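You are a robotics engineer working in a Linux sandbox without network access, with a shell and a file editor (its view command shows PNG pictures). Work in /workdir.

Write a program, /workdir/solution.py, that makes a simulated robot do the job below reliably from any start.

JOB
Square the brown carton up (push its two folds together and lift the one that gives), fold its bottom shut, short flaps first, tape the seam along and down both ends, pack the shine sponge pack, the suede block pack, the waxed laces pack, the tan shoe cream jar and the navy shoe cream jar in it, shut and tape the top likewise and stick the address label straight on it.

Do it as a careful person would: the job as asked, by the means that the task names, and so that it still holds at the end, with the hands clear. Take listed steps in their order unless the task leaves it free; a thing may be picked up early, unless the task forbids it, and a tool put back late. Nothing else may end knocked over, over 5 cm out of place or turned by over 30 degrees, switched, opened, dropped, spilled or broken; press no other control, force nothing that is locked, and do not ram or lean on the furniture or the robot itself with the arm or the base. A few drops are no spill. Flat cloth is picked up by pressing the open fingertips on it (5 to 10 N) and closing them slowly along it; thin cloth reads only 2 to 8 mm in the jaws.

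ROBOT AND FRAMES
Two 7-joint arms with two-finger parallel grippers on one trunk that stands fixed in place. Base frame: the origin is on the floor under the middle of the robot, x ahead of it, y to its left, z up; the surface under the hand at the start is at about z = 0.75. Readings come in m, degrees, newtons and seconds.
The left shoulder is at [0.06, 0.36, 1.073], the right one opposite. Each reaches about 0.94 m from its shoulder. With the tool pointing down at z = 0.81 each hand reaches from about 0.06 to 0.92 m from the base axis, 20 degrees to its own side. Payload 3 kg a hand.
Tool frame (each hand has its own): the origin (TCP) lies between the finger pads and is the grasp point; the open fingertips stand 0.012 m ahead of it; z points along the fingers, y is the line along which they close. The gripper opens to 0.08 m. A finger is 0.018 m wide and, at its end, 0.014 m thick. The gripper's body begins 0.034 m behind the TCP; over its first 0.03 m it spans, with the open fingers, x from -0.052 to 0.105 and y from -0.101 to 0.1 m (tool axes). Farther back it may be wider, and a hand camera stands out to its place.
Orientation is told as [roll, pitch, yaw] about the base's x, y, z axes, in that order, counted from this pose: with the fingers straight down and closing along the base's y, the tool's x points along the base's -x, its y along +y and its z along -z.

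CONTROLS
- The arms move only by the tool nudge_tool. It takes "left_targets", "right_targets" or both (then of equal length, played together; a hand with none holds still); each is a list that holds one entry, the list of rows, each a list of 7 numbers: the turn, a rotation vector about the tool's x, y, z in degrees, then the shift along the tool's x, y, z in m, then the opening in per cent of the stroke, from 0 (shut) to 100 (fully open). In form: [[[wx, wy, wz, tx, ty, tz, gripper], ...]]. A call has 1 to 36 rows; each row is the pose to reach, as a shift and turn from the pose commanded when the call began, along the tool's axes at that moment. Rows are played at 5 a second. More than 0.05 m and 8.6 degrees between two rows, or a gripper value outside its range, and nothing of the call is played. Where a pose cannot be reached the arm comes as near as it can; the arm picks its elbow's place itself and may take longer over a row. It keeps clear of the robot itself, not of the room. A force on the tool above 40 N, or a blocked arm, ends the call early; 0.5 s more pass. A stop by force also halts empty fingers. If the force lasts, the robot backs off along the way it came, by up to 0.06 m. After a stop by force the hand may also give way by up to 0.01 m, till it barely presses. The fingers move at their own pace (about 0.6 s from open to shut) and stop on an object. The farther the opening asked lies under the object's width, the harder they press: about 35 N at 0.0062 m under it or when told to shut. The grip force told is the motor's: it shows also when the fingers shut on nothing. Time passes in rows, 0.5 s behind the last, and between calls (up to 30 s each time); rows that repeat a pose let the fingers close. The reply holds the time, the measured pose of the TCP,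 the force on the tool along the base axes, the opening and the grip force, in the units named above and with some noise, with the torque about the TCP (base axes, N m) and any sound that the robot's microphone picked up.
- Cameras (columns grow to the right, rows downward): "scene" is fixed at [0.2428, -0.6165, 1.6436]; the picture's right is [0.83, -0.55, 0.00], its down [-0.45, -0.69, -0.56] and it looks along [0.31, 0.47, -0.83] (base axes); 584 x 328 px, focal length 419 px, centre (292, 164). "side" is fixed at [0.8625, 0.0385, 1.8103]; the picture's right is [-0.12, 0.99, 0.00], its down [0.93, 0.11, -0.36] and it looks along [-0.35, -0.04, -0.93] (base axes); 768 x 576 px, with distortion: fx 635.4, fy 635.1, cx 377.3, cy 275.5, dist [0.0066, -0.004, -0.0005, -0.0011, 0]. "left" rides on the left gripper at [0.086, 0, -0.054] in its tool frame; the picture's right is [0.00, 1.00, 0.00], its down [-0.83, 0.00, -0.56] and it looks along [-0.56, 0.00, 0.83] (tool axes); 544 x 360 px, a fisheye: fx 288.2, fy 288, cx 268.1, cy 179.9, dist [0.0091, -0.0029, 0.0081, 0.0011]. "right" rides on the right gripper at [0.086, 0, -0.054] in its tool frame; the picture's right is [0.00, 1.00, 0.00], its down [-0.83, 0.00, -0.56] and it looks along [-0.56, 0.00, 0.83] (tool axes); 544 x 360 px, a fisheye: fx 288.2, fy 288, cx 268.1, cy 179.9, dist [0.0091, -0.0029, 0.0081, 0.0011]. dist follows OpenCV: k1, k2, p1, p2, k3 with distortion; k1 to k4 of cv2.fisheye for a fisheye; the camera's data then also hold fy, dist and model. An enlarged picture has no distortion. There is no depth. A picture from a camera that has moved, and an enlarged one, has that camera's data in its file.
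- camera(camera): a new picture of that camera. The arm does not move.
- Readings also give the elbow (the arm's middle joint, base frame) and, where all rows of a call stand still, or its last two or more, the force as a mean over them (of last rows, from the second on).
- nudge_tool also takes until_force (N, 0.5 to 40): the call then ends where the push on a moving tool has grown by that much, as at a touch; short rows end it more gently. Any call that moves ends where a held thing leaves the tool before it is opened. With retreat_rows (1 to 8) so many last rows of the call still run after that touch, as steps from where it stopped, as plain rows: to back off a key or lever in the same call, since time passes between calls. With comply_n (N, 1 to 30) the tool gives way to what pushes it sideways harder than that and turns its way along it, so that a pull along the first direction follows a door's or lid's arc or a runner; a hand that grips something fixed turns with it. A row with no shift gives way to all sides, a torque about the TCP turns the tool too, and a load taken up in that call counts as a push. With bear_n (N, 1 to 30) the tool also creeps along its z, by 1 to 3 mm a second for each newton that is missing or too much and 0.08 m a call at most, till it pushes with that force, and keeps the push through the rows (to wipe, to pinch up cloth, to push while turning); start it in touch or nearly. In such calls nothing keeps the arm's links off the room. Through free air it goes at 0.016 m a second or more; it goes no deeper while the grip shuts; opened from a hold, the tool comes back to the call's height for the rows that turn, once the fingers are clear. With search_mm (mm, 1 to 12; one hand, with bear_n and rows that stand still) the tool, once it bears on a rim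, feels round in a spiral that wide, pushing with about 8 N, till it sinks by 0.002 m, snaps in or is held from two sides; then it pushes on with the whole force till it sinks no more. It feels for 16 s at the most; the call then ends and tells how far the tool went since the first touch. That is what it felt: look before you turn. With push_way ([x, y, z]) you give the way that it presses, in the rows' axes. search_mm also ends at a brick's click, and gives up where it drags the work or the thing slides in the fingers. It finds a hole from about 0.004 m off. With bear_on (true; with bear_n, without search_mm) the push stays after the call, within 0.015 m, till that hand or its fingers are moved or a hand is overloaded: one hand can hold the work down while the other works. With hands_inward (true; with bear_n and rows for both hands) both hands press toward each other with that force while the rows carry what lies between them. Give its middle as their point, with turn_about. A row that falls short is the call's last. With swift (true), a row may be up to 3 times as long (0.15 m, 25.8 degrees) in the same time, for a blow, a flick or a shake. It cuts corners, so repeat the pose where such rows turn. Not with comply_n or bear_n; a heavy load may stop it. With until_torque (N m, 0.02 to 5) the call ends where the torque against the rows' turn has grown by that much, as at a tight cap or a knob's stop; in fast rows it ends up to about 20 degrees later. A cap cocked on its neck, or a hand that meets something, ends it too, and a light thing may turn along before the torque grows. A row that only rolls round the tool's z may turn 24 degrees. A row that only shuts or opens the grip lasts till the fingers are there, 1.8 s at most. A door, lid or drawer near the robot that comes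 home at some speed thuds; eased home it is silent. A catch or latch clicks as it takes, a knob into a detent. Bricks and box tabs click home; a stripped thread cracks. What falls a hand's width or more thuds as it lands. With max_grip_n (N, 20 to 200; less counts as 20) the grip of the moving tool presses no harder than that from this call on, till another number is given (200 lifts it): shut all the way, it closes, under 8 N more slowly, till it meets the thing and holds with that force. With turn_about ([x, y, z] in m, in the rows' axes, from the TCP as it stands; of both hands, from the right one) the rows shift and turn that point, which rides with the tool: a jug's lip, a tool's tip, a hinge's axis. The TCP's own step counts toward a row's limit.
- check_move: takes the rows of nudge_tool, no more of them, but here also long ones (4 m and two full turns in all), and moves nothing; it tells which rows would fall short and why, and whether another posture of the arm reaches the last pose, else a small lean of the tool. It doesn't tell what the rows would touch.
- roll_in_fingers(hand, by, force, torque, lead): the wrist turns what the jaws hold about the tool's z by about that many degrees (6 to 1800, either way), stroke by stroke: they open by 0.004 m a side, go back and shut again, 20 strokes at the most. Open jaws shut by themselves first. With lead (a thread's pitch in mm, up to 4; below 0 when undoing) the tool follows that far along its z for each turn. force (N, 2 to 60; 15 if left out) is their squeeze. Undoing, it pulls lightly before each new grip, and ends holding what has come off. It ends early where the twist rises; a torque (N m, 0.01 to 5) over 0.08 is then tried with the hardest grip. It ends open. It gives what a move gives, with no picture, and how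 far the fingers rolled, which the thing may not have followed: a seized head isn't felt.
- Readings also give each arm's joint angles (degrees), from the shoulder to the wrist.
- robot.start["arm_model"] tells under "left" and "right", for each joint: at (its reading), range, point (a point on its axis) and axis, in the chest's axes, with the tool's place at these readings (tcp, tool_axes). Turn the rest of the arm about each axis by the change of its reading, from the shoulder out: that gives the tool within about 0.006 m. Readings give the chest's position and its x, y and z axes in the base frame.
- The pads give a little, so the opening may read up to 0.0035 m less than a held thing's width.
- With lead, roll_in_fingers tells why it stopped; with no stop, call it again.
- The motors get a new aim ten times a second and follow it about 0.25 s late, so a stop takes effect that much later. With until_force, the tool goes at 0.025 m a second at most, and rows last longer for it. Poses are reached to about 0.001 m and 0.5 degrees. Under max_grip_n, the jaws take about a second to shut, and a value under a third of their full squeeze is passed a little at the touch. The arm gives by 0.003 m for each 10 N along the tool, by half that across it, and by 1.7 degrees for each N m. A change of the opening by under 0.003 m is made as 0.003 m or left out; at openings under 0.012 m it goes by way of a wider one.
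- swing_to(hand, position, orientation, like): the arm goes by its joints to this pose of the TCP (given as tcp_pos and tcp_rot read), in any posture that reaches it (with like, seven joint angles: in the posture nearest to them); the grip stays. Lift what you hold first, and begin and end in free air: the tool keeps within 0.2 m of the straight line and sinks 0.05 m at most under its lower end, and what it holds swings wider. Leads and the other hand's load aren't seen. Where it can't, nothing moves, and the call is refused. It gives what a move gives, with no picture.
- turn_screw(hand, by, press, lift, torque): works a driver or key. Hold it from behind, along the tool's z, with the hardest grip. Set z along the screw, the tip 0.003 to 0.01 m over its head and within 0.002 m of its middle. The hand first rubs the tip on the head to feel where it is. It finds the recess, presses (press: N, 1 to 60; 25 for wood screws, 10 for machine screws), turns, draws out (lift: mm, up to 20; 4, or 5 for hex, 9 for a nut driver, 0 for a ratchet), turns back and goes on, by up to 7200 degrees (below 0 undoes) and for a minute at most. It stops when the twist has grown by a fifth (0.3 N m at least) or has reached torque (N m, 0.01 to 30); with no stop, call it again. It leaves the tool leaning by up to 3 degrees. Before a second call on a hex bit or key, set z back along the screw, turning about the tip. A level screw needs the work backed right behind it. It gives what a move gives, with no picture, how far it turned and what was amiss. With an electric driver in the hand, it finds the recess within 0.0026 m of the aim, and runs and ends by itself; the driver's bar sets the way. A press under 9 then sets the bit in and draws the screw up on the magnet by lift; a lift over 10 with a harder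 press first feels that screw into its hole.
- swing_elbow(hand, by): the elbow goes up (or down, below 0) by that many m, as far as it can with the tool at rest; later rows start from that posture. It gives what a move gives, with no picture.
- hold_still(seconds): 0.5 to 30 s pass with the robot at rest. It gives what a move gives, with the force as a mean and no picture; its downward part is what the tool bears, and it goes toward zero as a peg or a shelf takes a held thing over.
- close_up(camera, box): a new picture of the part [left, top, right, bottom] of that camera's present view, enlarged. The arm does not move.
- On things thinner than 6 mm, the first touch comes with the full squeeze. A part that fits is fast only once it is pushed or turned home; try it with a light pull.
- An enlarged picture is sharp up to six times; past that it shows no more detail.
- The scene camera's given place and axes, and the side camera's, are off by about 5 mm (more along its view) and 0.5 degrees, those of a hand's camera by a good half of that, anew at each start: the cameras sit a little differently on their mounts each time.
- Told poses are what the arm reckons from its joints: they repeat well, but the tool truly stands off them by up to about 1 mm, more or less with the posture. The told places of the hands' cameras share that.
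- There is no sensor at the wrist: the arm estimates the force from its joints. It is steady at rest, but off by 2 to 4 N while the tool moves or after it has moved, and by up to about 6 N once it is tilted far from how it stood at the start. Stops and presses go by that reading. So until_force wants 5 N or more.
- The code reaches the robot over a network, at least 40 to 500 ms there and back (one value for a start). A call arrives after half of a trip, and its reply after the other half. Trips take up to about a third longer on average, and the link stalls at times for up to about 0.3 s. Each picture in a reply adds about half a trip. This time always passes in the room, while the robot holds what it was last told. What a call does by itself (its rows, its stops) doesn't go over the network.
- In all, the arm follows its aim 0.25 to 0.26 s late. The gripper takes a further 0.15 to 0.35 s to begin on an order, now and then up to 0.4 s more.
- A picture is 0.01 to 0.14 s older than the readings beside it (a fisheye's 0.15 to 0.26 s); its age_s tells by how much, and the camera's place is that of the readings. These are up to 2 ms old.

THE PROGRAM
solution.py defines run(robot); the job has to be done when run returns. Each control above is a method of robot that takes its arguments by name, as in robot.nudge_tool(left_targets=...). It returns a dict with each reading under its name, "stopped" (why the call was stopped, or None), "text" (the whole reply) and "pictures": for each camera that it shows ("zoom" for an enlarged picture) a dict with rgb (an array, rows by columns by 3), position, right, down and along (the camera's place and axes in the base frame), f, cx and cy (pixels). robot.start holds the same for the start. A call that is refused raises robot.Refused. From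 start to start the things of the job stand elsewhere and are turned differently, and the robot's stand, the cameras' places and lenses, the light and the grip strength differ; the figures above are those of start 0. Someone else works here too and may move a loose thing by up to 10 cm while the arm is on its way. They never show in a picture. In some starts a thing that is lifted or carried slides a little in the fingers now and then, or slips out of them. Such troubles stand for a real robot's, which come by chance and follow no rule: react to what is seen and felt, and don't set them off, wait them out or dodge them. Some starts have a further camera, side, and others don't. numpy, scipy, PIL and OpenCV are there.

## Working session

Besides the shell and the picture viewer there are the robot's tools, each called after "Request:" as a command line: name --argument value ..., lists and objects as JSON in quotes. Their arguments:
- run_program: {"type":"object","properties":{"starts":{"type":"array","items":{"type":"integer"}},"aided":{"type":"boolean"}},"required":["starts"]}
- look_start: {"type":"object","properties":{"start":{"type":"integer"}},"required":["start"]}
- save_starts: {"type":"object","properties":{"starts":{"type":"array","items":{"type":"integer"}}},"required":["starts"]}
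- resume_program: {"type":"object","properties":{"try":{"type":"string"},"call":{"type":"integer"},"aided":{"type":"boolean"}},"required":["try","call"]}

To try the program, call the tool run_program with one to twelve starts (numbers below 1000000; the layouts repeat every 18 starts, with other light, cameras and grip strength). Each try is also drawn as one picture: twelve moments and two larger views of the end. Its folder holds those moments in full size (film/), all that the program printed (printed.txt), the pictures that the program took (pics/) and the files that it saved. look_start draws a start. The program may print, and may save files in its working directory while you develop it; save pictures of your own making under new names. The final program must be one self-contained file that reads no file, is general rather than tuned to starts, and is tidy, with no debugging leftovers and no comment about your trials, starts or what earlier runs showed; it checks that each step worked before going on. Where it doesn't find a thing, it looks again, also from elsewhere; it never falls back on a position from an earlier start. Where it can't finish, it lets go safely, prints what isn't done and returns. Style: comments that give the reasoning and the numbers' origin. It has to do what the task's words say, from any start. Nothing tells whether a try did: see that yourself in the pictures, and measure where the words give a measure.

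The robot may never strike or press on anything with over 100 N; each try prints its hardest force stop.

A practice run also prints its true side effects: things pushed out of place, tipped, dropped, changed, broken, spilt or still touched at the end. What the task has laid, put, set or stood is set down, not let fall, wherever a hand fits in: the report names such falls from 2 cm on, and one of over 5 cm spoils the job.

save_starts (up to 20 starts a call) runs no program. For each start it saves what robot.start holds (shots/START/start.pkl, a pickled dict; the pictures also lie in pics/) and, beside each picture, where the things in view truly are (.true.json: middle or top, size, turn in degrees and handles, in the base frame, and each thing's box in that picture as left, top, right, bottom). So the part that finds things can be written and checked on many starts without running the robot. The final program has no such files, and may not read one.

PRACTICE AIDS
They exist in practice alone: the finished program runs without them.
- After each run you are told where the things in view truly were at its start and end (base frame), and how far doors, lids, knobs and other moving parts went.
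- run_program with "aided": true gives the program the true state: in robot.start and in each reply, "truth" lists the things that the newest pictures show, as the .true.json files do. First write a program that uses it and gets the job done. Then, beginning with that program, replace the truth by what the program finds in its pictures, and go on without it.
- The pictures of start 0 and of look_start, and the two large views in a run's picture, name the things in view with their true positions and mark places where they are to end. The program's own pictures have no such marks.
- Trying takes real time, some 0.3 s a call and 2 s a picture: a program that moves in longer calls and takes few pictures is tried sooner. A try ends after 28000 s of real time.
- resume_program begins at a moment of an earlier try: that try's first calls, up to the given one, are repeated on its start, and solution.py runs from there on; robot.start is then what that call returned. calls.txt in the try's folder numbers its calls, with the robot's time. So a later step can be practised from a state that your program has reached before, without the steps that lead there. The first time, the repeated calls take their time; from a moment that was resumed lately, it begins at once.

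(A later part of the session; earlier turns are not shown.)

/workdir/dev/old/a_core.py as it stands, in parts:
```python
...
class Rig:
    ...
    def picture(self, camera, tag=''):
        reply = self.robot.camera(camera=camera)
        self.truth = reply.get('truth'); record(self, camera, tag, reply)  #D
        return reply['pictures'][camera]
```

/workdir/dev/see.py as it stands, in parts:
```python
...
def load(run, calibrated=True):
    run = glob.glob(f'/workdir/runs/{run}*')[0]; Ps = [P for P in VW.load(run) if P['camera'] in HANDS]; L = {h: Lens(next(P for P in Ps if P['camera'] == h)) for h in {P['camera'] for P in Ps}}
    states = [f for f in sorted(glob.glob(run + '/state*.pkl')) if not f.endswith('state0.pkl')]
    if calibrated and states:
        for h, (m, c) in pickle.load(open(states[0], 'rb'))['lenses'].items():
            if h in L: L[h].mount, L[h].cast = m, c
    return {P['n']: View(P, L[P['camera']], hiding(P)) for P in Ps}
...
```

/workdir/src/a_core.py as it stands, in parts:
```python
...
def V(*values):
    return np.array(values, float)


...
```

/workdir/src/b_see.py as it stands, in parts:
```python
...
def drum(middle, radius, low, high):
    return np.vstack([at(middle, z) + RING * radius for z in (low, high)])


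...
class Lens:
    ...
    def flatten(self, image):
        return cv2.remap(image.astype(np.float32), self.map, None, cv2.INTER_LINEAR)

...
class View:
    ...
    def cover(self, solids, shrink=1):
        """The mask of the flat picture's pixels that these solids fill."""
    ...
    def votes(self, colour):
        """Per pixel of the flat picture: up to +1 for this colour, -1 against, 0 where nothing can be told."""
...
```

```bash
cd /workdir; sed -n 300,545p src/c_moves.py
```

```text
    return at(c + heading(yaw) * 0.042, 0.791), rot(Z, yaw) @ GUN_HAND


def take_gun(rig, eyes, gun):
    p, R = gun_grip(gun.c, gun.yaw)
    rig.swing('right', p + Z * 0.2, R, 76)      # elbow out: the posture from which all of the seam is reached
    rig.go(right=(p + Z * 0.07, R, 45), hold=1)
    gun = eyes.confirm(gun, 'right')
    rig.reach('right', *gun_grip(gun.c, gun.yaw))
    rig.go(right=(None, None, 0), hold=4)
    rig.expect('right', HANDLE, 'the tape gun')


def gun_slip(view, then, p, R):
    """How far the gun has slid along its handle and tipped about the jaws between two pictures. The
    first was taken with the tool at p, R; the camera rides with the tool, so the second is fitted
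    as if it were taken from there too."""
    lying = R @ GUN_HAND.T

    def shape(slide, tip):
        return [p + (solid - V(0.042 - slide, 0, 0.791)) @ (lying @ rot(Y, tip)).T for solid in gun_reds(0, 0, 0)]

    views = then, View(dict(then.picture, rgb=view.picture['rgb']), then.lens, then.hiding)
    before, after = (Finder([v], 'red', shape).refine((0, 0), (0.005, 4)) for v in views)
    return after - before


def gun_pose(box, slip, along, up, lean):
    """The tool's pose for the roller's middle over the seam, allowing for the gun's slip in the jaws.
    The gun points down and travels toward +u, with its handle leaning that way by `lean`."""
    ahead, side = leaning(box.u, lean), np.cross(Z, box.u)
    axes = np.column_stack([ahead, np.cross(side, ahead), side])
    return at(box.c + box.u * along, box.top + up) + axes @ (GUN_GRIP - X * slip[0]), axes @ rot(Y, -slip[1]) @ GUN_HAND


def run_tape(rig, eyes, box, slip):
    """Roll the tape on: up the right end wall, along the seam and down the left end wall, where the
    gun's steep lean brings the blade to cut it. The left hand holds the flaps down ahead of the roller."""
    end, ROUND, TAIL = HALF_U + CARD / 2, 0.003, 0.06       # ROUND: the radius of the carton's edges
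    roller = partial(gun_pose, box, slip)

    def pressed(along, up, facing, lean):
        """The roller pressed on with 8 N where the card faces so many degrees from up toward the travel.
        The arm gives 0.0003 m per N, and the gun 0.0013 more across the line from the jaws to the roller."""
        normal, travel = box.u * sind(facing) + Z * cosd(facing), box.u * cosd(facing) - Z * sind(facing)
        force = 8 * (normal - 0.25 * travel)
        along, up = V(along, up) + V(sind(facing), cosd(facing)) * (ROLLER + ROUND)
        p, R = roller(along, up, lean)
        soft = unit(np.cross(box.w, at(box.c + box.u * along, box.top + up) - normal * ROUND - p))
        return p - 0.0003 * force - 0.0013 * soft * (soft @ force), R

    # The open left hand comes down astride the seam, one finger on each flap.
    hold, R = at(box.c + box.u * 0.07, box.top), hand(leaning(box.u, 25), box.u)
    rig.swing('left', hold + Z * 0.18 + box.u * 0.03, R, 45)
    rig.go(left=(hold + Z * 0.09, R, 100), hold=1)
    eyes.confirm(box, 'left')
    rig.go(left=(hold + Z * 0.022,), step=0.008)
    rig.go(left=(hold + Z * 0.008,), step=0.002, hold=2)
    # The elbow is kept level throughout; left alone it would drift till a joint runs out.
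    rig.elbow('right', 88)
    rig.go(right=roller(-end - ROLLER - 0.015, -TAIL, -10), step=0.02)
    rig.go(right=pressed(ROUND - end, -TAIL, -90, -10), step=0.004, hold=2)
    rig.go(right=pressed(ROUND - end, -ROUND, -90, -10), step=0.004)
    rig.go(right=[pressed(ROUND - end, -ROUND, facing, 5 + facing / 6) for facing in range(-80, 1, 10)])
    rig.elbow('right', 86)
    rig.go(right=pressed(-0.03, -ROUND, 0, 5), step=0.005)
    rig.elbow('right', 86)
    # The tape holds the flaps now. The left hand makes way, and holds the carton by its far edge.
    rig.go(left=(hold + Z * 0.06 + box.u * 0.01,), step=0.015)
    hold, R = at(box.c + box.w * 0.074, box.top), hand(leaning(box.w, 25), box.w)
    rig.go(left=[(hold + Z * 0.08 + box.u * 0.06 + box.w * 0.03, R), (hold + Z * 0.03,)])
    rig.go(left=(hold + Z * 0.008,), step=0.004, hold=2)
    rig.go(right=[pressed(along, -ROUND, 0, 5 + 35 * ramp(along, -0.03, end)) for along in np.linspace(-0.025, end - ROUND, 30)])
    rig.go(right=[roller(end + 0.013, 0.013, 44), roller(end + 0.021, 0.002, 50),
                  roller(end + 0.021, -0.014, 54)], step=0.005, turn=3)
    rig.go(right=roller(end + ROLLER - 0.011, -0.013, 54), step=0.003, hold=1)
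    rig.go(right=roller(end + ROLLER - 0.011, -0.056, 54), step=0.004, hold=1)
    rig.go(right=[roller(end + ROLLER + 0.02, -0.056, 54), roller(end + ROLLER + 0.02, 0.04, 40)], step=0.02)
    rig.go(left=[(hold + Z * 0.04 + box.w * 0.02,), (hold + V(0, 0.12, 0.07),)])
    rig.park('left')
    rig.go(right=roller(-0.03, 0.06, 5))
    rig.elbow('right', 86)


def tape(rig, eyes, gun, box, home):
    """Fetch the gun, tape the seam and lay the gun down at `home`, also if the taping fails."""
    def lay_back():
        p, R = gun_grip(*home)
        rig.go(right=[ready, (at(p, 1.08), R)])
        rig.elbow('right', 70)
        rig.go(right=(p + Z * 0.04,))
        rig.go(right=(p + Z * 0.001,), step=0.005, hold=1, until_force=10)
        rig.go(right=[(None, None, 45)] * 3 + [(p + Z * 0.2,)])

    take_gun(rig, eyes, gun)
    taken, at_rest = (rig.p['right'], rig.R['right']), eyes.view('right')
    ready = gun_pose(box, (0, 0), -HALF_U - 0.06, 0.03, -10)
    try:
        rig.go(right=(taken[0] + Z * 0.04,), step=0.01)
        rig.go(right=[(at(taken[0], 1.08),), ready], hold=1)
        rig.expect('right', HANDLE, 'the tape gun')
        slip = gun_slip(eyes.view('right'), at_rest, *taken)
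        if abs(slip[0]) > 0.015 or abs(slip[1]) > 10:       # more would take the wrist out of its range
            raise Failed('the tape gun has slipped in the jaws')
        run_tape(rig, eyes, box, slip)
    except Dropped:
        raise
    except Failed:
        rig.rise('left')
        rig.park('left')
        rig.go(right=(rig.p['right'] + Z * 0.1,), step=0.02)
        lay_back()
        raise
    lay_back()


# ---------------------------------------------------------------------------------------------
# The goods and the label
# ---------------------------------------------------------------------------------------------

CARRY_Z, SPARE = 1.02, 0.024       # the TCP's height over the flaps; how much wider than a good the jaws open


def good_grip(kind, c, camera_yaw, foot):
    """The tool's pose on a good that stands at c. The hand is placed, and for a jar leant, so that
    its back clears the carton's wall; the fingertips go 0.016 m down a pack and 0.01 m down a lid."""
    tilt, ahead, depth = (7, 0.003, 0.01) if kind.most else (0, 0.005, 0.016)
    toward = heading(camera_yaw)
    return at(c + toward * ahead, foot + kind.size[2] + TIP - depth), hand(leaning(toward, tilt), toward)


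def take_good(rig, eyes, thing, camera_yaw):
    """Returns the place (c, camera_yaw, foot) where it was taken."""
    kind, foot = thing.kind, thing.rest[0]
    p, R = good_grip(kind, thing.c, camera_yaw, foot)
    rig.park('right')
    rig.swing('left', at(p, CARRY_Z), R, 50)
    rig.go(left=(p + Z * 0.06, R, (kind.size[1] + SPARE) / PER_CENT), hold=1)
    now = eyes.confirm(thing, 'left')
    place = now.c, camera_yaw + now.yaw - thing.yaw, foot
    rig.reach('left', *good_grip(kind, *place))
    rig.go(left=(None, None, 0), hold=5, max_grip_n=20)
    rig.expect('left', kind.size[1], kind.name)
    return place


def carry_good(rig, kind, start, end):
    """Up, and over to above another place. The turn has a stop half way, to keep to the wrist's range."""
    way = [good_grip(kind, *[a + (b - a) * k for a, b in zip(start, end)]) for k in (0, 0.5, 1)]
    if rig.p['left'][2] < CARRY_Z - 0.05:
        rig.go(left=(rig.p['left'] + Z * 0.05,), step=0.015)
    rig.go(left=[(at(p, CARRY_Z), R) for p, R in way])
    rig.expect('left', kind.size[1], kind.name)


def lower_good(rig, kind, place, clear, aside=0 * Z):
    """Come down fast till the foot is at `clear`, then by touch, and let go. Up to the last 0.01 m
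    the hand keeps `aside` of the place."""
    p, R = good_grip(kind, *place)
    rig.go(left=(p + aside + Z * (clear - place[2]), R), step=0.02)
    rig.go(left=[(p + aside + Z * 0.011,), (p + Z * 0.003,), (p,)], step=0.004, hold=1, until_force=10)
    rig.expect('left', kind.size[1], kind.name)
    stood = rig.p['left']
    rig.go(left=[(None, None, (kind.size[1] + SPARE / 2) / PER_CENT)] * 4 + [(stood + Z * 0.05,)], step=0.015)
    rig.go(left=(at(stood, CARRY_Z), None, 100), hold=1, max_grip_n=200)


def pack(rig, eyes, thing, camera_yaw, box, across, foot):
    """Set a good down in the carton, `across` from its middle and with its foot at that height. The
    gripper's body nearly fills the carton: it enters with its jaws along the carton, and with its
    camera toward the wall that the good is farther from."""
    kind, aside = thing.kind, -box.w * 0.006        # clear of the far wall, or of the packs' pile
    start, place = take_good(rig, eyes, thing, camera_yaw), (box.c + box.w * across, box.yaw + 180 * (across > 0), foot)
    entry = place[0] + aside, *place[1:]
    carry_good(rig, kind, start, entry)
    try:
        length, width, height = kind.size
        eyes.confirm(box, 'left', held=[slab(*entry[0][:2], box.yaw, (length + 0.02, width + 0.012), CARRY_Z + 0.01, height + 0.02)])
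        lower_good(rig, kind, place, FLOOR + 0.08, aside)       # over all that can be in there yet
    except Dropped:
        raise
    except Failed:          # back to where it stood
        carry_good(rig, kind, entry, start)
        lower_good(rig, kind, start, start[2] + 0.03)
        raise


def label_hand(ahead, pitch):
    """One pad over the other, on a plane that slopes down along `ahead` by `pitch`."""
    return hand(ahead * cosd(pitch) - Z * sind(pitch), np.cross(ahead, Z))


def take_label(rig, eyes, label):
    """The label's near end sticks out of the feeder. Pinch 0.018 m of it and peel it off upward."""
    def pinch():
        R = label_hand(label.w, 40)         # any flatter, and the gripper's body would touch the board
        return at(label.c - label.w * (LABEL_SIZE[0] / 2 - 0.018), LABEL_Z) - R[:, 2] * TIP, R

    over = pinch()[0] + label.w * 0.05 + Z * 0.17, label_hand(label.w, 52)
    rig.swing('right', *over, 70)
    label = eyes.confirm(label, 'right')
    p, R = pinch()
    rig.go(right=[(p - label.w * 0.03 + Z * 0.05, R, 35), (p - label.w * 0.025,)])
    rig.go(right=(p,), step=0.01)
    p = p + Z * 0.013                       # the lower finger bends the end up into the jaws' slope
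    rig.go(right=(p, R, 18), step=0.004)
    rig.go(right=(p, R, 0), hold=4)
    rig.go(right=(p + Z * 0.06,), step=0.005)
    rig.go(right=(over[0] + Z * 0.013, over[1]), step=0.02, hold=1)
    if Finder([eyes.view('right')], 'white', label.kind.shape).quality(label.pose) > 0.3:
        raise Failed('the label is still on the feeder')


def lay_label(rig, eyes, box, middle):
    """The label hangs from the jaws. Let its free end catch on the lid, draw the rest down after it
    along the carton, which keeps it straight, and slip the lower finger out from under it."""
    ahead = -box.u

    def pose(back, up, pitch):
        """Of the fingertips from where the free end is to lie."""
        R = label_hand(ahead, pitch)
        return at(middle + ahead * (0.06 - back), box.top + up) - R[:, 2] * TIP, R

    rig.swing('right', *pose(0.065, 0.2, 45), 55)
    p, R = pose(0.065, 0.1, 40)
    rig.go(right=(p, R), step=0.025, turn=5, hold=1)
    eyes.confirm(box, 'right', held=[block(p + R[:, 2] * 0.06 - Z * 0.01, R[:, 0] * 0.045, R[:, 2] * 0.06, Z * 0.02)])
    rig.go(right=[pose(0.068, 0.072, 40), pose(0.078, 0.05, 44), pose(0.086, 0.032, 54), pose(0.09, 0.02, 64)], step=0.004)
    rig.go(right=(None, None, 20), hold=4)
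    rig.go(right=(rig.p['right'] - ahead * 0.025 + Z * 0.004,), step=0.004)
    rig.go(right=(rig.p['right'] + Z * 0.06,), step=0.01)


def press_label(rig, label, box):
    """Press it on in the middle and at both ends; 0.003 m of overtravel give about 12 N."""
    R = hand(-Z, -box.u)
    rig.swing('right', at(label.c, box.top + 0.15), R, 50)
    for along in (0, 0.038, -0.038):
        p = at(label.c + box.u * along, box.top + TIP)
        rig.go(right=(p + Z * 0.012, R, 25), step=0.03)
        rig.go(right=(p - Z * 0.003,), step=0.004, hold=3)
        rig.go(right=(p + Z * 0.012,), step=0.01)
    rig.go(right=(p + Z * 0.12,))
```

```bash
cd /workdir; ls runs | sed 's/_.*//' | sort | uniq -c | tail -14; grep -E "left the tool|not in the jaws|slipped" runs/0[3-5]*/log.txt runs/06[0-3]*/log.txt | cut -c1-260 | head -50
```

```text
      1 051
      1 052
      1 053
      1 054
      1 055
      1 056
      4 057
      6 058
      1 059
      1 060
      1 061
      3 062
     12 063
     12 064
runs/062_start101/log.txt:[236] nudge pack:1189 t=579.6 STOP stopped in row 4 (left hand): the held thing left the tool; the commanded pose is now the measured o  | l [0.697,0.338,0.841] [0,0,88] F [0,0,-1] T [0.2,-0.1,-0.1] w 0.042 q [-29,39,33,106,-30,44,109
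runs/062_start101/log.txt:[236] FAULT _failed:1614 a move did not get through (stopped in row 4 (left hand): the held thing left the tool; the commanded pose is now the measured one) 
runs/062_start101/log.txt:[292] nudge pack:1189 t=716.8 STOP stopped in row 4 (left hand): the held thing left the tool; the commanded pose is now the measured o  | l [0.695,0.337,0.841] [0,0,88] F [0,0,-1] T [-0.0,-0.1,-0.1] w 0.0418 q [-28,38,32,107,-29,43,1
runs/062_start101/log.txt:[292] FAULT _failed:1614 a move did not get through (stopped in row 4 (left hand): the held thing left the tool; the commanded pose is now the measured one) 
runs/062_start101/log.txt:[301] FAULT _failed:1614 a move did not get through (stopped in row 4 (left hand): the held thing left the tool; the commanded pose is now the measured one) 
runs/063_start104/log.txt:[145] nudge tape:1168 t=325.6 STOP stopped in row 5 (right hand): the held thing left the tool; the commanded pose is now the measured   | r [0.708,-0.339,0.996] [0,27,179] F [1,-1,0] T [0.3,0.2,0.3] w 0.0 q [-71,69,90,116,-91,63,-129
runs/063_start104/log.txt:[145] FAULT tape:1168 a thing slipped out of the jaws 
runs/063_start105/log.txt:[237] nudge pack:1214 t=508.8 STOP stopped in row 6 (left hand): the held thing left the tool; the commanded pose is now the measured o heard: thud | l [0.662,0.233,1.019] [0,0,85] F [2,0,0] T [0.1,0.5,0.1] w 0.027 q [-4,15,17,108,-5,
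runs/063_start105/log.txt:[237] FAULT pack:1214 a thing slipped out of the jaws 
runs/063_start105/log.txt:[268] nudge pack:1214 t=570.1 STOP stopped in row 13 (left hand): the held thing left the tool; the commanded pose is now the measured  heard: thud | l [0.613,0.039,1.02] [0,0,1] F [1,-1,1] T [0.1,0.4,0.0] w 0.0248 q [-28,45,75,98,-45
runs/063_start105/log.txt:[268] FAULT pack:1214 a thing slipped out of the jaws 
runs/063_start113/log.txt:[279] FAULT pack:1207 the tan shoe cream jar is not in the jaws 
```

```bash
cd /workdir; sed -n '/^\[250\]/,/^\[283\]/p' runs/064_start119/log.txt | cut -c1-230; ls runs/064_start119/pics | sed -n 1,200p | tail -40 | tr '\n' ' '
```

```text
[250] nudge _play_drop:1810 t=532.8   | l [0.687,0.446,0.781] [0,0,4] F [2,0,-1] T [-0.1,0.1,0.1] w 0.0395 q [-58,62,56,102,-64,54,32]
[251] nudge _play_drop:1810 t=534.3   | l [0.686,0.447,0.832] [0,0,4] F [1,3,-2] T [-0.4,0.2,0.2] w 0.0395 q [-61,58,61,104,-60,58,31]
[252] nudge _play_drop:1810 t=537.9   | l [0.624,0.053,1.02] [0,0,-1] F [1,3,-1] T [-0.2,-0.1,0.1] w 0.0395 q [-29,44,74,98,-45,73,54]
[253] pic left confirm:786 
[253] SEE confirm pack:1289 carton/U (0.605,0.053) -0.2 90.2 -44.5 -0.010 1.8 1.8 q=0.54  err 3.1,-1.9mm 0.8 0.5 leftt=1,frontt=1,backt=-47,rightt=-0 cpu=0.0
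[254] nudge _play_drop:1810 t=540.8   | l [0.623,0.052,0.857] [0,0,-1] F [0,2,0] T [-0.2,0.1,0.2] w 0.0395 q [-23,54,60,103,-56,59,60]
[255] nudge _play_drop:1810 t=544.1   | l [0.63,0.052,0.816] [0,-1,-1] F [-2,2,6] T [-0.2,-0.3,0.2] w 0.0395 q [-20,58,57,101,-60,56,61]
[256] nudge _play_drop:1810 t=547.5   | l [0.63,0.053,0.862] [0,0,-1] F [2,3,-2] T [-0.3,0.3,0.2] w 0.0517 q [-22,54,60,102,-55,59,59]
[257] nudge _play_drop:1810 t=549.1   | l [0.629,0.052,1.02] [0,0,-1] F [1,0,-2] T [-0.1,0.1,0.1] w 0.0794 q [-28,45,73,97,-45,73,54]
[258] pic left act:1643 
[258] SEE in act:1643 True cpu=0.0
[259] swing see_good:1599 t=551.9   | l [0.537,0.298,0.963] [0,4,0] F [0,1,1] T [-0.1,0.0,0.1] w 0.0794 q [-81,42,93,133,-46,64,40]
[260] pic left see_good:1599 
[260] SEE find see_good:1599 waxed laces pack (0.597,0.327) 7.8 0.759 q=0.71  err 0.4,0.4mm -0.2 cpu=0.2
[260] SEE grasp act:1634 187.82354405230876 cpu=0.0
[260] SEE grasp act:1642 187.82354405230876 cpu=0.0
[261] swing take_good:1248 t=553.7   | l [0.593,0.326,1.02] [0,0,8] F [1,1,-1] T [-0.1,0.1,0.1] w 0.0794 q [-79,44,94,122,-48,70,45]
[262] nudge _play_drop:1810 t=555.5   | l [0.593,0.326,0.837] [0,0,8] F [2,2,-1] T [-0.1,0.1,0.1] w 0.0536 q [-64,51,68,125,-65,53,53]
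[263] pic left confirm:786 
[263] SEE confirm take_good:1250 waxed laces pack (0.598,0.327) 7.6 0.759 q=0.71  err 0.6,0.2mm -0.4 cpu=0.0
[264] nudge _play_drop:1810 t=558.0 STOP stopped in row 4 (left hand): the force on the tool changed by as much as was asked; the commanded p  | l [0.593,0.327,0.811] [0,0,8] F [2,2,-1] T [-0.3,0.1,-0.1] w 0.0536 q [-62,53,64,124,
[264] FAULT take_good:1252 the fingers met something on their way 
[265] nudge _play_drop:1810 t=559.8   | l [0.593,0.327,0.811] [0,0,8] F [3,1,0] T [-0.0,0.3,0.2] w 0.0737 q [-62,53,64,124,-67,51,54] | r [0.55,-0.42,1.13] [0,0,0] F [0,-1,-2] T [0.2,0.1,0.1] w 0.06 q [-100,48,113,119,-43,85,27]
[266] nudge _play_drop:1810 t=563.3   | l [0.592,0.327,1.08] [0,0,8] F [3,3,-2] T [-0.3,0.3,-0.0] w 0.0737 q [-82,42,101,118,-42,76,42]
[267] swing pack_next:1653 t=565.2   | l [0.49,0.196,1.195] [0,-2,-52] F [4,1,-3] T [-0.0,0.3,0.1] w 0.0737 q [-85,42,125,119,-34,86,-3]
[268] swing pack_next:1653 t=567.0   | r [0.49,-0.09,1.194] [0,-2,52] F [0,-2,-2] T [0.1,-0.0,0.3] w 0.06 q [-63,38,115,111,-35,86,7]
[269] pic left pack_next:1653 
[270] pic right pack_next:1653 
[270] SEE find pack_next:1653 carton/U (0.602,0.053) -0.7 90.0 -44.6 -0.120 2.1 2.5 q=0.73  err 0.1,-2.0mm 0.3 0.3 leftt=1,frontt=1,backt=-47,rightt=-0 cpu=0.5
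[271] swing pack_next:1653 t=570.2   | r [0.549,-0.421,1.13] [0,0,0] F [0,-1,-1] T [0.2,0.1,0.2] w 0.06 q [-100,48,113,120,-44,85,27]
[272] swing pack_next:1653 t=573.1   | l [0.623,0.053,1.044] [0,30,0] F [3,4,-2] T [-0.3,0.5,0.3] w 0.0737 q [-8,52,58,63,-22,107,44]
[273] pic left pack_next:1653 
[273] SEE in pack_next:1653 False cpu=0.0
[274] swing see_good:1597 t=575.8   | l [0.575,0.236,1.09] [0,22,0] F [3,2,-3] T [-0.2,0.4,0.3] w 0.0737 q [-55,37,84,100,-25,96,35]
[275] pic left see_good:1597 
[276] swing see_good:1597 t=579.3   | l [0.599,0.354,1.068] [0,4,-90] F [3,2,-1] T [-0.1,0.0,0.2] w 0.0737 q [-82,40,98,117,-45,76,-57]
[277] pic left see_good:1597 
[277] SEE find see_good:1597 waxed laces pack (0.597,0.327) 7.4 0.759 q=0.71  err 0.5,0.3mm -0.6 cpu=1.0
[277] SEE grasp act:1634 187.42766516275148 cpu=0.0
[277] SEE grasp act:1642 187.42766516275148 cpu=0.0
[278] swing take_good:1248 t=583.9   | l [0.592,0.327,1.02] [0,0,7] F [2,3,-2] T [-0.2,0.2,0.0] w 0.0737 q [-79,44,94,122,-48,71,44]
[279] nudge _play_drop:1810 t=585.7   | l [0.592,0.326,0.837] [0,0,8] F [2,2,-1] T [-0.1,0.2,0.2] w 0.0536 q [-64,52,68,126,-65,53,52]
[280] pic left confirm:786 
[280] SEE confirm take_good:1250 waxed laces pack (0.598,0.327) 7.8 0.759 q=0.71  err 0.7,0.3mm -0.2 cpu=0.0
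[281] nudge _play_drop:1810 t=588.3 STOP stopped in row 5 (left hand): the force on the tool changed by as much as was asked; the commanded p  | l [0.593,0.327,0.811] [0,0,8] F [1,2,0] T [-0.1,0.1,0.0] w 0.0536 q [-62,53,64,124,-6
[281] FAULT take_good:1252 the fingers met something on their way 
[282] nudge _play_drop:1810 t=590.0   | l [0.593,0.327,0.811] [0,0,8] F [3,2,0] T [-0.2,0.0,0.1] w 0.0737 q [-62,53,64,124,-67,51,54] | r [0.55,-0.42,1.13] [0,0,0] F [0,-2,-2] T [0.4,0.2,0.1] w 0.0802 q [-100,48,113,120,-44,85,27]
[283] nudge _play_drop:1810 t=593.4   | l [0.592,0.327,1.081] [0,0,8] F [3,2,-2] T [-0.3,0.0,0.1] w 0.0737 q [-82,42,101,118,-42,76,42]
341_left.json 341_left.png 344_left.json 344_left.png 350_left.json 350_left.png 351_right.json 351_right.png 354_left.json 354_left.png 357_left.json 357_left.png 359_left.json 359_left.png 362_left.json 362_left.png 368_left.json 368_left.png 369_right.json 369_right.png 372_left.json 372_left.png 374_left.json 374_left.png 377_left.json 377_left.png 380_left.json 380_left.png 386_left.json 386_left.png 387_right.json 387_right.png 390_left.json 390_left.png 392_left.json 392_left.png 394_left.json 394_left.png 398_left.json 398_left.png 
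```

```bash
cd /workdir; sed -n '/^\[233\]/,/^\[240\]/p;/^\[252\]/,/^\[256\]/p;/^\[262\]/,/^\[278\]/p' runs/063_start105/log.txt | cut -c1-200; echo; sed -n '/^\[233\]/,/^\[237\]/p;/^\[289\]/,/^\[293\]/p;/^\[298\]/,/^\[302\]/p' runs/062_start101/log.txt | cut -c1-200; ls runs/063_start105
```

```text
[233] pic left confirm:753 
[233] SEE confirm pack:1203 shine sponge pack (0.664,0.245) -92.7 q=0.68  err -0.2,0.2mm 0.3 cpu=0.0
[234] nudge pack:1205 t=502.5   | l [0.664,0.24,0.79] [0,0,87] F [1,0,2] T [-0.1,0.3,0.1] w 0.072 q [-2,37,13,111,-14,33,108]
[235] nudge pack:1206 t=505.4   | l [0.664,0.24,0.791] [0,0,87] F [1,0,1] T [-0.1,0.3,0.1] w 0.0467 q [-2,37,13,111,-14,33,108]
[236] nudge pack:1213 t=506.8   | l [0.664,0.24,0.84] [0,0,87] F [0,0,-2] T [0.1,0.2,-0.0] w 0.0467 q [-3,31,14,112,-12,38,106]
[237] nudge pack:1214 t=508.8 STOP stopped in row 6 (left hand): the held thing left the tool; the commanded pose is now the measured o heard: thud | l [0.662,0.233,1.019] [0,0,85] F [2,0,0] T [0.1,0.
[237] FAULT pack:1214 a thing slipped out of the jaws 
[238] nudge let_go:1321 t=510.7   | l [0.662,0.233,1.019] [0,0,85] F [0,0,1] T [0.1,0.3,0.1] w 0.047 q [-4,15,17,108,-5,58,100] | r [0.55,-0.42,1.13] [0,0,0] F [3,-1,-1] T [-0.1,0.2,0.1] w 0.0602 q [-
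[239] nudge let_go:1323 t=512.1   | l [0.662,0.233,1.08] [0,0,85] F [1,-1,-1] T [0.0,0.2,-0.1] w 0.047 q [-4,12,17,102,-4,66,99]
[240] swing pack_next:1532 t=515.8   | l [0.469,0.099,1.195] [0,-2,-52] F [2,0,-2] T [0.1,0.2,-0.0] w 0.047 q [-68,40,120,115,-34,86,8]
[252] nudge pack:1213 t=535.3   | l [0.664,0.238,0.841] [0,0,88] F [0,1,0] T [-0.0,0.2,-0.0] w 0.0467 q [-4,31,16,112,-13,38,108]
[253] nudge pack:1214 t=539.5   | l [0.601,-0.046,1.02] [0,0,0] F [2,0,0] T [-0.0,0.4,0.0] w 0.0467 q [8,30,36,91,-18,66,48]
[254] pic left confirm:753 
[254] SEE confirm pack:1217 carton/U (0.583,-0.046) -0.3 90.5 -45.4 0.223 2.1 1.6 q=0.55  err 1.9,-3.5mm -0.3 1.4 leftt=1,backt=-47,frontt=1,rightt=-0 cpu=0.0
[255] nudge pack:1218 t=542.5   | l [0.602,-0.047,0.836] [0,0,0] F [1,1,0] T [0.0,0.4,0.1] w 0.0467 q [12,44,29,96,-27,47,52]
[256] nudge pack:1226 t=546.1   | l [0.608,-0.047,0.789] [0,0,0] F [-2,3,5] T [-0.2,-0.1,0.2] w 0.0467 q [14,50,26,93,-29,44,53]
[262] swing pack:1201 t=556.9   | l [0.652,0.349,1.021] [0,0,3] F [-1,-1,0] T [0.2,-0.0,-0.0] w 0.0798 q [-69,44,84,110,-47,72,34]
[263] nudge pack:1202 t=558.7   | l [0.653,0.349,0.841] [0,0,3] F [1,2,0] T [-0.3,0.1,0.1] w 0.0638 q [-58,54,64,113,-62,57,41]
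[264] pic left confirm:753 
[264] SEE confirm pack:1203 suede block pack (0.658,0.350) 3.0 q=0.72  err 0.3,-0.2mm -0.0 cpu=0.0
[265] nudge pack:1205 t=562.2   | l [0.654,0.349,0.781] [0,0,3] F [2,1,2] T [-0.2,0.3,0.1] w 0.0638 q [-54,60,58,111,-67,53,43]
[266] nudge pack:1206 t=565.2   | l [0.653,0.349,0.781] [0,0,3] F [1,0,2] T [-0.1,0.2,0.0] w 0.0395 q [-54,59,58,111,-67,52,43]
[267] nudge pack:1213 t=566.5   | l [0.654,0.349,0.831] [0,0,3] F [2,-1,-1] T [-0.0,0.2,-0.1] w 0.0395 q [-57,55,63,113,-62,56,42]
[268] nudge pack:1214 t=570.1 STOP stopped in row 13 (left hand): the held thing left the tool; the commanded pose is now the measured  heard: thud | l [0.613,0.039,1.02] [0,0,1] F [1,-1,1] T [0.1,0.4
[268] FAULT pack:1214 a thing slipped out of the jaws 
[269] nudge let_go:1321 t=572.6   | l [0.613,0.039,1.02] [0,0,0] F [2,-2,0] T [0.2,0.5,0.1] w 0.0447 q [-28,45,75,99,-45,74,58] | r [0.55,-0.419,1.13] [0,0,0] F [1,-1,-2] T [0.1,0.1,0.0] w 0.08 q [-10
[270] nudge let_go:1323 t=574.1   | l [0.613,0.039,1.08] [0,0,1] F [1,1,0] T [-0.1,0.2,0.1] w 0.0447 q [-29,42,78,94,-42,80,56]
[271] swing pack_next:1532 t=576.1   | l [0.468,0.098,1.194] [0,-2,-52] F [0,-2,-1] T [0.4,0.2,-0.1] w 0.0447 q [-68,40,120,115,-34,86,9]
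[272] swing pack_next:1532 t=577.7   | r [0.468,-0.19,1.194] [0,-2,52] F [2,-1,-1] T [0.2,0.0,0.1] w 0.08 q [-87,44,128,122,-33,87,-1]
[273] pic left pack_next:1532 
[274] pic right pack_next:1532 
[274] SEE find pack_next:1532 carton/U (0.583,-0.049) -1.8 90.5 -45.8 0.654 2.5 1.7 q=0.73  err 0.1,-4.7mm 0.2 1.4 leftt=1,backt=-47,frontt=1,rightt=-0 cpu=0.5
[275] swing act:1522 t=580.7   | r [0.55,-0.42,1.13] [0,0,0] F [1,-1,-1] T [0.1,0.2,0.0] w 0.08 q [-100,48,112,119,-43,85,27]
[276] swing act:1523 t=582.7   | l [0.6,0.35,0.967] [0,4,0] F [2,0,1] T [0.0,0.2,0.1] w 0.0447 q [-74,40,82,121,-44,66,32]
[277] pic left act:1523 
[277]   (fit suede block pack (0.819,0.460) 10.6 q=0.28  err 181.8,352.3mm 8.6)
[278] swing act:1523 t=585.7   | l [0.672,0.35,1.095] [0,29,0] F [-1,-1,2] T [-0.1,-0.1,0.0] w 0.0447 q [-33,47,60,63,-30,117,19]

[233] pic left confirm:734
[233] SEE confirm pack:1179 shine sponge pack (0.698,0.342) -91.6 q=0.75  err -0.4,0.4mm 0.4 cpu=0.0
[234] nudge pack:1181 t=574.4   | l [0.698,0.337,0.791] [0,0,88] F [0,-1,0] T [0.1,-0.0,0.0] w 0.072 q [-27,45,31,104,-34,40,111]
[235] nudge pack:1182 t=577.7   | l [0.698,0.338,0.791] [0,0,88] F [0,0,0] T [0.1,0.0,0.1] w 0.0468 q [-27,45,31,104,-34,40,111]
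[236] nudge pack:1189 t=579.6 STOP stopped in row 4 (left hand): the held thing left the tool; the commanded pose is now the measured o  | l [0.697,0.338,0.841] [0,0,88] F [0,0,-1] T [0.2,-0.1,-0.1] w
[236] FAULT _failed:1614 a move did not get through (stopped in row 4 (left hand): the held thing left the tool; the commanded pose is now the measured one) 
[237] nudge pack:1196 t=582.9   | l [0.697,0.337,0.831] [0,0,88] F [1,0,-1] T [0.1,0.0,0.0] w 0.0 q [-28,40,32,106,-30,43,109]
[289] pic left confirm:734
[289] SEE confirm pack:1179 shine sponge pack (0.695,0.342) -91.6 q=0.74  err -0.1,0.2mm -0.6 cpu=0.0
[290] nudge pack:1181 t=711.9   | l [0.695,0.338,0.791] [0,0,88] F [0,-1,0] T [0.2,-0.1,0.1] w 0.0718 q [-26,44,30,105,-33,39,111]
[291] nudge pack:1182 t=715.2   | l [0.695,0.338,0.791] [0,0,88] F [0,-1,0] T [0.2,-0.0,0.1] w 0.0468 q [-26,44,30,105,-33,39,111]
[292] nudge pack:1189 t=716.8 STOP stopped in row 4 (left hand): the held thing left the tool; the commanded pose is now the measured o  | l [0.695,0.337,0.841] [0,0,88] F [0,0,-1] T [-0.0,-0.1,-0.1] 
[292] FAULT _failed:1614 a move did not get through (stopped in row 4 (left hand): the held thing left the tool; the commanded pose is now the measured one) 
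[293] nudge pack:1196 t=720.0   | l [0.695,0.337,0.83] [0,0,89] F [0,-1,-1] T [0.2,-0.1,-0.1] w 0.0 q [-26,39,30,107,-28,42,109]
[298] swing find:723 t=734.8   | l [0.494,0.197,1.194] [0,-2,-52] F [0,0,-1] T [0.3,-0.1,-0.1] w 0.0399 q [-85,42,124,119,-34,86,-3]
[299] swing find:723 t=737.2   | r [0.494,-0.091,1.194] [0,-2,52] F [2,-1,0] T [0.1,0.3,-0.1] w 0.08 q [-63,39,115,111,-35,86,7]
[300] pic left find:723
[301] pic right find:723
[301] SEE find see_box:1325 carton/U (0.607,0.053) -1.2 90.2 -46.7 0.926 1.104 2.2 q=0.75  err 0.8,-1.5mm -0.2 0.9 leftt=1,frontt=1,backt=-48,rightt=0 cpu=0.6
[301] FAULT _failed:1614 a move did not get through (stopped in row 4 (left hand): the held thing left the tool; the commanded pose is now the measured one) 
[302] nudge release:296 t=741.1   | l [0.495,0.197,1.194] [0,-2,-52] F [0,1,0] T [0.0,0.1,0.0] w 0.0601 q [-85,42,124,119,-34,86,-3] | r [0.494,-0.09,1.194] [0,-2,52] F [2,-1,0] T [0.1,0.3,-0.1] w 0.0
calls.txt
film
film.png
log.txt
pics
printed.txt
solution.py
state0.pkl
state1.pkl
state2.pkl
state3.pkl
state4.pkl
state5.pkl
state6.pkl
state7.pkl
views.json
```

```bash
cd /workdir; tail -8 runs/064_start121/log.txt | cut -c1-240; sed -n '/^\[317\]/,/^\[333\]/p' runs/064_start121/log.txt | cut -c1-200; cat dev/see.py; sed -n '/^\[435\]/,/^\[443\]/p' runs/064_start122/log.txt | cut -c1-200;  sed -n '/^\[592\]/,/^\[599\]/p' runs/064_start122/log.txt | cut -c1-260
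```

```text
[409] swing pack_next:1653 t=932.4   | l [0.6,-0.047,1.043] [0,30,0] F [2,-1,1] T [0.2,0.3,0.1] w 0.08 q [9,58,52,48,-20,110,48]
[410] pic left pack_next:1653 
[410] SEE in pack_next:1653 False cpu=0.0
[410] FAULT pack_next:1653 the navy shoe cream jar was not found 
[411] nudge _play_drop:1810 t=934.9   | l [0.6,-0.047,1.044] [0,30,0] F [2,-1,1] T [0.3,0.3,0.1] w 0.08 q [9,58,52,48,-20,110,48] | r [0.55,-0.42,1.13] [0,0,0] F [-2,2,-1] T [-0.1,-0.1,0.0] w 0.08 q [-100,48,113,120,-44,85,27]
[412] nudge _play_drop:1810 t=937.4   | l [0.609,-0.048,1.063] [0,30,0] F [2,0,0] T [0.2,0.5,0.0] w 0.08 q [20,64,46,25,-20,120,44]
[412] FAULT _play_drop:1810 a move did not get through (it fell short) 
=== end after call 412 cpu 31 16:04:16
[317] nudge _play_drop:1810 t=754.9  heard: thud | l [0.531,0.024,1.02] [0,-7,-160] F [0,-1,1] T [-0.0,0.1,-0.1] w 0.0763 q [-37,52,88,109,-46,77,-94]
[317] FAULT carry_good:1264 the navy shoe cream jar is not in the jaws 
[318] nudge _play_drop:1810 t=757.7   | l [0.531,0.024,1.02] [0,-7,-160] F [1,0,2] T [-0.1,0.1,-0.1] w 0.08 q [-37,52,88,109,-46,77,-94] | r [0.55,-0.419,1.131] [0,0,0] F [1,3,1] T [-0.2,0.0,0.1] w 0.
[319] nudge _play_drop:1810 t=759.3   | l [0.536,0.026,1.08] [0,-7,-160] F [0,0,0] T [0.1,0.1,-0.1] w 0.08 q [-37,50,92,103,-43,84,-96]
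[320] swing pack_next:1653 t=762.9   | l [0.466,0.097,1.194] [0,-2,-52] F [0,-1,2] T [0.0,0.1,0.1] w 0.08 q [-69,40,121,116,-34,86,8]
[321] swing pack_next:1653 t=765.3   | r [0.467,-0.192,1.194] [0,-2,52] F [2,-1,2] T [0.1,0.3,0.0] w 0.08 q [-87,44,129,122,-33,87,0]
[322] pic left pack_next:1653 
[323] pic right pack_next:1653 
[323] SEE find pack_next:1653 carton/U (0.579,-0.048) 0.3 90.3 -46.6 1.339 2.2 2.6 q=0.76  err -0.3,-3.6mm 0.3 0.9 leftt=1,backt=-47,rightt=0,frontt=1 cpu=0.5
[324] swing pack_next:1653 t=769.1   | r [0.55,-0.422,1.13] [0,0,0] F [0,1,0] T [0.1,0.1,0.0] w 0.08 q [-100,48,112,119,-43,85,27]
[325] swing pack_next:1653 t=772.3   | l [0.6,-0.048,1.044] [0,30,0] F [1,0,1] T [0.0,0.1,-0.1] w 0.08 q [8,59,57,48,-24,110,50]
[326] pic left pack_next:1653 
[326] SEE in pack_next:1653 False cpu=0.0
[327] swing see_good:1597 t=776.0   | l [0.534,0.176,1.108] [0,22,0] F [0,0,1] T [0.1,-0.0,-0.0] w 0.08 q [-55,37,91,103,-22,96,43]
[328] pic left see_good:1597 
[329] swing see_good:1597 t=780.1   | l [0.558,0.294,1.085] [0,4,-90] F [1,-1,2] T [0.2,0.3,-0.2] w 0.08 q [-84,41,107,122,-44,79,-50]
[330] pic left see_good:1597 
[330]   (fit navy shoe cream jar (0.788,0.259) 0.0 0.759 q=0.17  err 260.3,121.5mm -1.0)
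[331] swing see_good:1597 t=783.3   | l [0.471,0.349,1.14] [0,9,-40] F [1,0,1] T [0.1,0.3,0.0] w 0.08 q [-105,45,126,127,-36,93,-5]
[332] pic left see_good:1597 
[332]   (fit navy shoe cream jar (0.788,0.260) 0.0 0.759 q=0.17  err 259.6,122.3mm -1.0)
[332] FAULT see_good:1597 the navy shoe cream jar was not found 
[333] nudge _play_drop:1810 t=786.3   | l [0.471,0.349,1.14] [0,9,-40] F [1,-1,1] T [0.1,0.2,0.0] w 0.08 q [-105,45,126,127,-36,93,-5] | r [0.55,-0.421,1.13] [0,0,0] F [-2,1,1] T [-0.1,-0.2,-0.1] w 0.
"""Offline harness for the perception (runs made with dev/tail.py)."""
import sys, os, pickle, time, glob; sys.path.insert(0, '/workdir/dev')
import views as VW
for f in ('a_core', 'b_see', 'c_moves', 'd_job'): exec(compile(open(f'/workdir/src/{f}.py').read(), f, 'exec'))
def hiding(P):
    S = P.get('state'); h = P['camera']; out = []
    if not S:
        A = np.column_stack([P['right'], P['down'], P['along']]); C = np.column_stack([Y, V(-cosd(34), 0, -sind(34)), V(-sind(34), 0, cosd(34))]); R = A @ C.T
        return hand_solids(P['position'] - R @ V(0.086, 0, -0.054), R, 0.08)[:3]
    for k in HANDS:
        s = hand_solids(V(*S[k + '_tcp_pos']), Rotation.from_euler('xyz', S[k + '_tcp_rot'], degrees=True).as_matrix() @ DOWN, S[k + '_grip_width'])
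        out += s[:3] if k == h else s
    return out
def tool(P, k=None):
    S = P['state']; k = k or P['camera']
    return V(*S[k + '_tcp_pos']), Rotation.from_euler('xyz', S[k + '_tcp_rot'], degrees=True).as_matrix() @ DOWN
def load(run, calibrated=True):
    run = glob.glob(f'/workdir/runs/{run}*')[0]; Ps = [P for P in VW.load(run) if P['camera'] in HANDS]; L = {h: Lens(next(P for P in Ps if P['camera'] == h)) for h in {P['camera'] for P in Ps}}
    states = [f for f in sorted(glob.glob(run + '/state*.pkl')) if not f.endswith('state0.pkl')]
    if calibrated and states:
        for h, (m, c) in pickle.load(open(states[0], 'rb'))['lenses'].items():
            if h in L: L[h].mount, L[h].cast = m, c
    return {P['n']: View(P, L[P['camera']], hiding(P)) for P in Ps}
def drawn(view, solids, votes=None, crop=True):
    im = np.dstack([view.lens.flatten(view.picture['rgb'][..., k]) for k in range(3)]).clip(0, 255)
    if votes is not None:
        v = votes[0] / (view.lens.weight + 1e-6); im = im * 0.6 + np.dstack([np.clip(-v, 0, 1) * 25, np.clip(v, 0, 1) * 110, (votes[1] == 0) * 70])
    im = np.ascontiguousarray(im.clip(0, 255).astype(np.uint8)); m = view.cover(solids)
    cv2.drawContours(im, cv2.findContours(m, cv2.RETR_LIST, cv2.CHAIN_APPROX_NONE)[0], -1, (255, 0, 255), 1)
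    if crop and m.any():
        x, y, w, h = cv2.boundingRect(m); r = int(max(w, h) * 0.62) + 8; im = cv2.getRectSubPix(im, (2 * r, 2 * r), (x + w / 2, y + h / 2))
    return im
def true_box(T):
    th = ([t['now'] if 'back' not in n else 180 - t['now'] for n, t in T.items() if n.endswith('wall')] + [90])[0]
    F = V(*T['brown carton']['centre']); yaw = wrap(T['brown carton']['yaw'] + 65, 180) + 25; w, u = box_axes(yaw); s = 1 if F[2] > 0.85 else -1
    return at(F + s * HALF_W * (w * sind(th) - u * cosd(th)), 0), yaw, th, s
def pmap(f, items):
    from multiprocessing import Pool
    cv2.setNumThreads(1)
    with Pool(2) as p: return p.map(f, items, chunksize=1)
[435] swing see_good:1597 t=986.2   | l [0.625,0.072,1.09] [0,22,0] F [-2,-1,0] T [0.1,-0.2,-0.1] w 0.0403 q [-16,47,65,70,-26,103,44]
[436] pic left see_good:1597 
[437] swing see_good:1597 t=989.8   | l [0.649,0.19,1.067] [0,4,-90] F [3,-3,-2] T [0.2,0.3,0.0] w 0.0403 q [-47,40,82,100,-44,79,-46]
[438] pic left see_good:1597 
[438] SEE find see_good:1597 waxed laces pack (0.647,0.133) 62.1 0.759 q=0.77  err -0.4,-1.5mm -0.9 cpu=1.1
[438] SEE fit see_good:1601 waxed laces pack (0.647,0.132) 61.7 0.750 q=0.76  err 0.4,-3.1mm -1.3 cpu=0.0
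[438] SEE grasp put_back:1619 61.662084705560595 cpu=0.0
[438] SEE grasp put_back:1619 -0.4062561984522481 cpu=0.0
[439] swing take_good:1248 t=992.8   | l [0.65,0.136,1.02] [0,0,-118] F [-1,-1,-1] T [0.0,-0.0,0.1] w 0.0403 q [-41,47,78,101,-48,74,-69]
[440] nudge _play_drop:1810 t=994.6   | l [0.65,0.136,0.828] [0,0,-118] F [1,-2,-2] T [0.1,0.1,0.0] w 0.0542 q [-32,59,62,104,-62,58,-63]
[441] pic left confirm:786 
[441] SEE confirm take_good:1250 waxed laces pack (0.646,0.132) 63.0 0.750 q=0.62  err -0.6,-2.6mm 0.0 cpu=0.0
[442] nudge _play_drop:1810 t=998.4 STOP stopped in row 7 (left hand): the force on the tool changed by as much as was asked; the commanded p  | l [0.649,0.137,0.771] [0,0,-117] F [0,-4,-2] T [0.2,-0.
[442] FAULT take_good:1252 the fingers met something on their way 
[443] nudge _play_drop:1810 t=1000.2   | l [0.649,0.137,0.771] [0,0,-117] F [0,-3,-2] T [0.2,-0.0,0.0] w 0.0745 q [-30,63,56,102,-66,54,-60] | r [0.55,-0.42,1.13] [0,0,0] F [0,-1,-1] T [-0.1,-0.3,0.1]
[592] pic left confirm:786 
[593] pic right confirm:786 
[593] SEE confirm fold_short:964 carton/U (0.657,-0.041) 49.6 92.4 -48.7 2.5 2.2 -1.283 q=0.59  err 4.9,-5.4mm 0.6 4.4 leftt=-0,frontt=1,backt=-48,rightt=0 cpu=0.1
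[594] nudge _play_drop:1810 t=1285.9   | l [0.508,0.087,0.909] [0,0,-131] F [-1,0,0] T [-0.0,-0.1,0.1] w 0.0801 q [-44,44,78,128,-54,56,-63] | r [0.804,-0.17,0.909] [0,-15,49] F [-2,0,-2] T [-0.2,-0.2,0.1] w 0.0801 q [-24,58,51,80,-42,50,-17]
[595] nudge _play_drop:1810 t=1291.5   | l [0.554,0.049,0.863] [1,0,-131] F [2,-1,5] T [-0.3,-0.3,0.1] w 0.0801 q [-30,51,66,116,-59,55,-62] | r [0.758,-0.13,0.862] [1,-15,49] F [-4,0,6] T [-0.1,0.2,0.3] w 0.0801 q [-23,57,50,90,-46,43,-10]
[596] nudge _play_drop:1810 t=1294.7   | l [0.554,0.047,0.843] [4,0,-131] F [12,-10,28] T [-0.8,-1.0,0.1] w 0.0801 q [-29,52,64,117,-63,50,-60] | r [0.763,-0.135,0.829] [0,-15,49] F [-4,1,4] T [0.1,-0.0,0.2] w 0.0801 q [-21,60,47,88,-47,40,-10]
[597] hold_ fold_short:968 t=1300.2   | l [0.554,0.047,0.843] [4,0,-131] F [12,-10,28] T [-0.9,-0.9,0.1] w 0.0801 q [-29,52,64,118,-63,50,-60] | r [0.763,-0.135,0.829] [0,-15,49] F [-4,1,3] T [-0.0,-0.0,0.2] w 0.0801 q [-21,60,47,88,-47,40,-10]
[598] nudge _play_drop:1810 t=1301.3 STOP stopped in row 3 (left hand): the force on the tool passed its limit at 44 N (the readings are from   | l [0.555,0.046,0.847] [3,0,-131] F [1,-3,2] T [0.1,-0.1,0.0] w 0.0801 q [-28,51,64,117,-62,51,-60] | r [0.759,-0.1
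[598] FAULT _play_drop:1810 a move did not get through (stopped in row 3 (left hand): the force on the tool passed its limit at 44 N (the readings are from after the stop); the commanded pose is now the measured one) 
[599] nudge _play_drop:1810 t=1302.7   | l [0.555,0.046,0.846] [2,0,-131] F [-1,-2,3] T [-0.0,-0.2,-0.0] w 0.0801 q [-28,51,64,117,-61,52,-61] | r [0.759,-0.131,0.833] [0,-15,49] F [-2,2,1] T [-0.0,0.0,0.3] w 0.0801 q [-21,59,47,89,-47,40,-10]
```

```bash
cd /workdir; grep -E "pic left see_good" runs/064_start131/log.txt | tail -20 | head -6; cat > tmp/v1.py <<'E'
exec(open('/workdir/dev/see.py').read())
ims=[]
for run,ns,c in (('064_start121',(328,330,332),(0.528,0.138)),('064_start131',(380,382,384),(0.456,0.001))):
    Vs=load(run); row=[]
    for n in ns:
        v=Vs[n]; sol=[drum(V(*c,0),0.06,0.75,0.80)]
        m=v.cover(sol); im=np.dstack([v.lens.flatten(v.picture['rgb'][...,k]) for k in range(3)]).clip(0,255).astype(np.uint8)
        vo=v.votes('navy')[0]; x,y,w,h=cv2.boundingRect(m); r=55
        a=cv2.resize(cv2.getRectSubPix(im,(2*r,2*r),(x+w/2,y+h/2)),(220,220),interpolation=cv2.INTER_CUBIC)
        b=cv2.resize(cv2.getRectSubPix(np.dstack([(vo/(v.lens.weight+1e-6)*127+128).clip(0,255).astype(np.uint8)]*3),(2*r,2*r),(x+w/2,y+h/2)),(220,220))
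        row+= [a,b]
    ims.append(np.hstack(row))
cv2.imwrite('/workdir/tmp/v1.png',np.vstack(ims)[...,::-1])
E
python3 tmp/v1.py
```

```text
[347] pic left see_good:1599 
[362] pic left see_good:1599 
[380] pic left see_good:1597 
[382] pic left see_good:1597 
[384] pic left see_good:1597 
[394] pic left see_good:1597 
```

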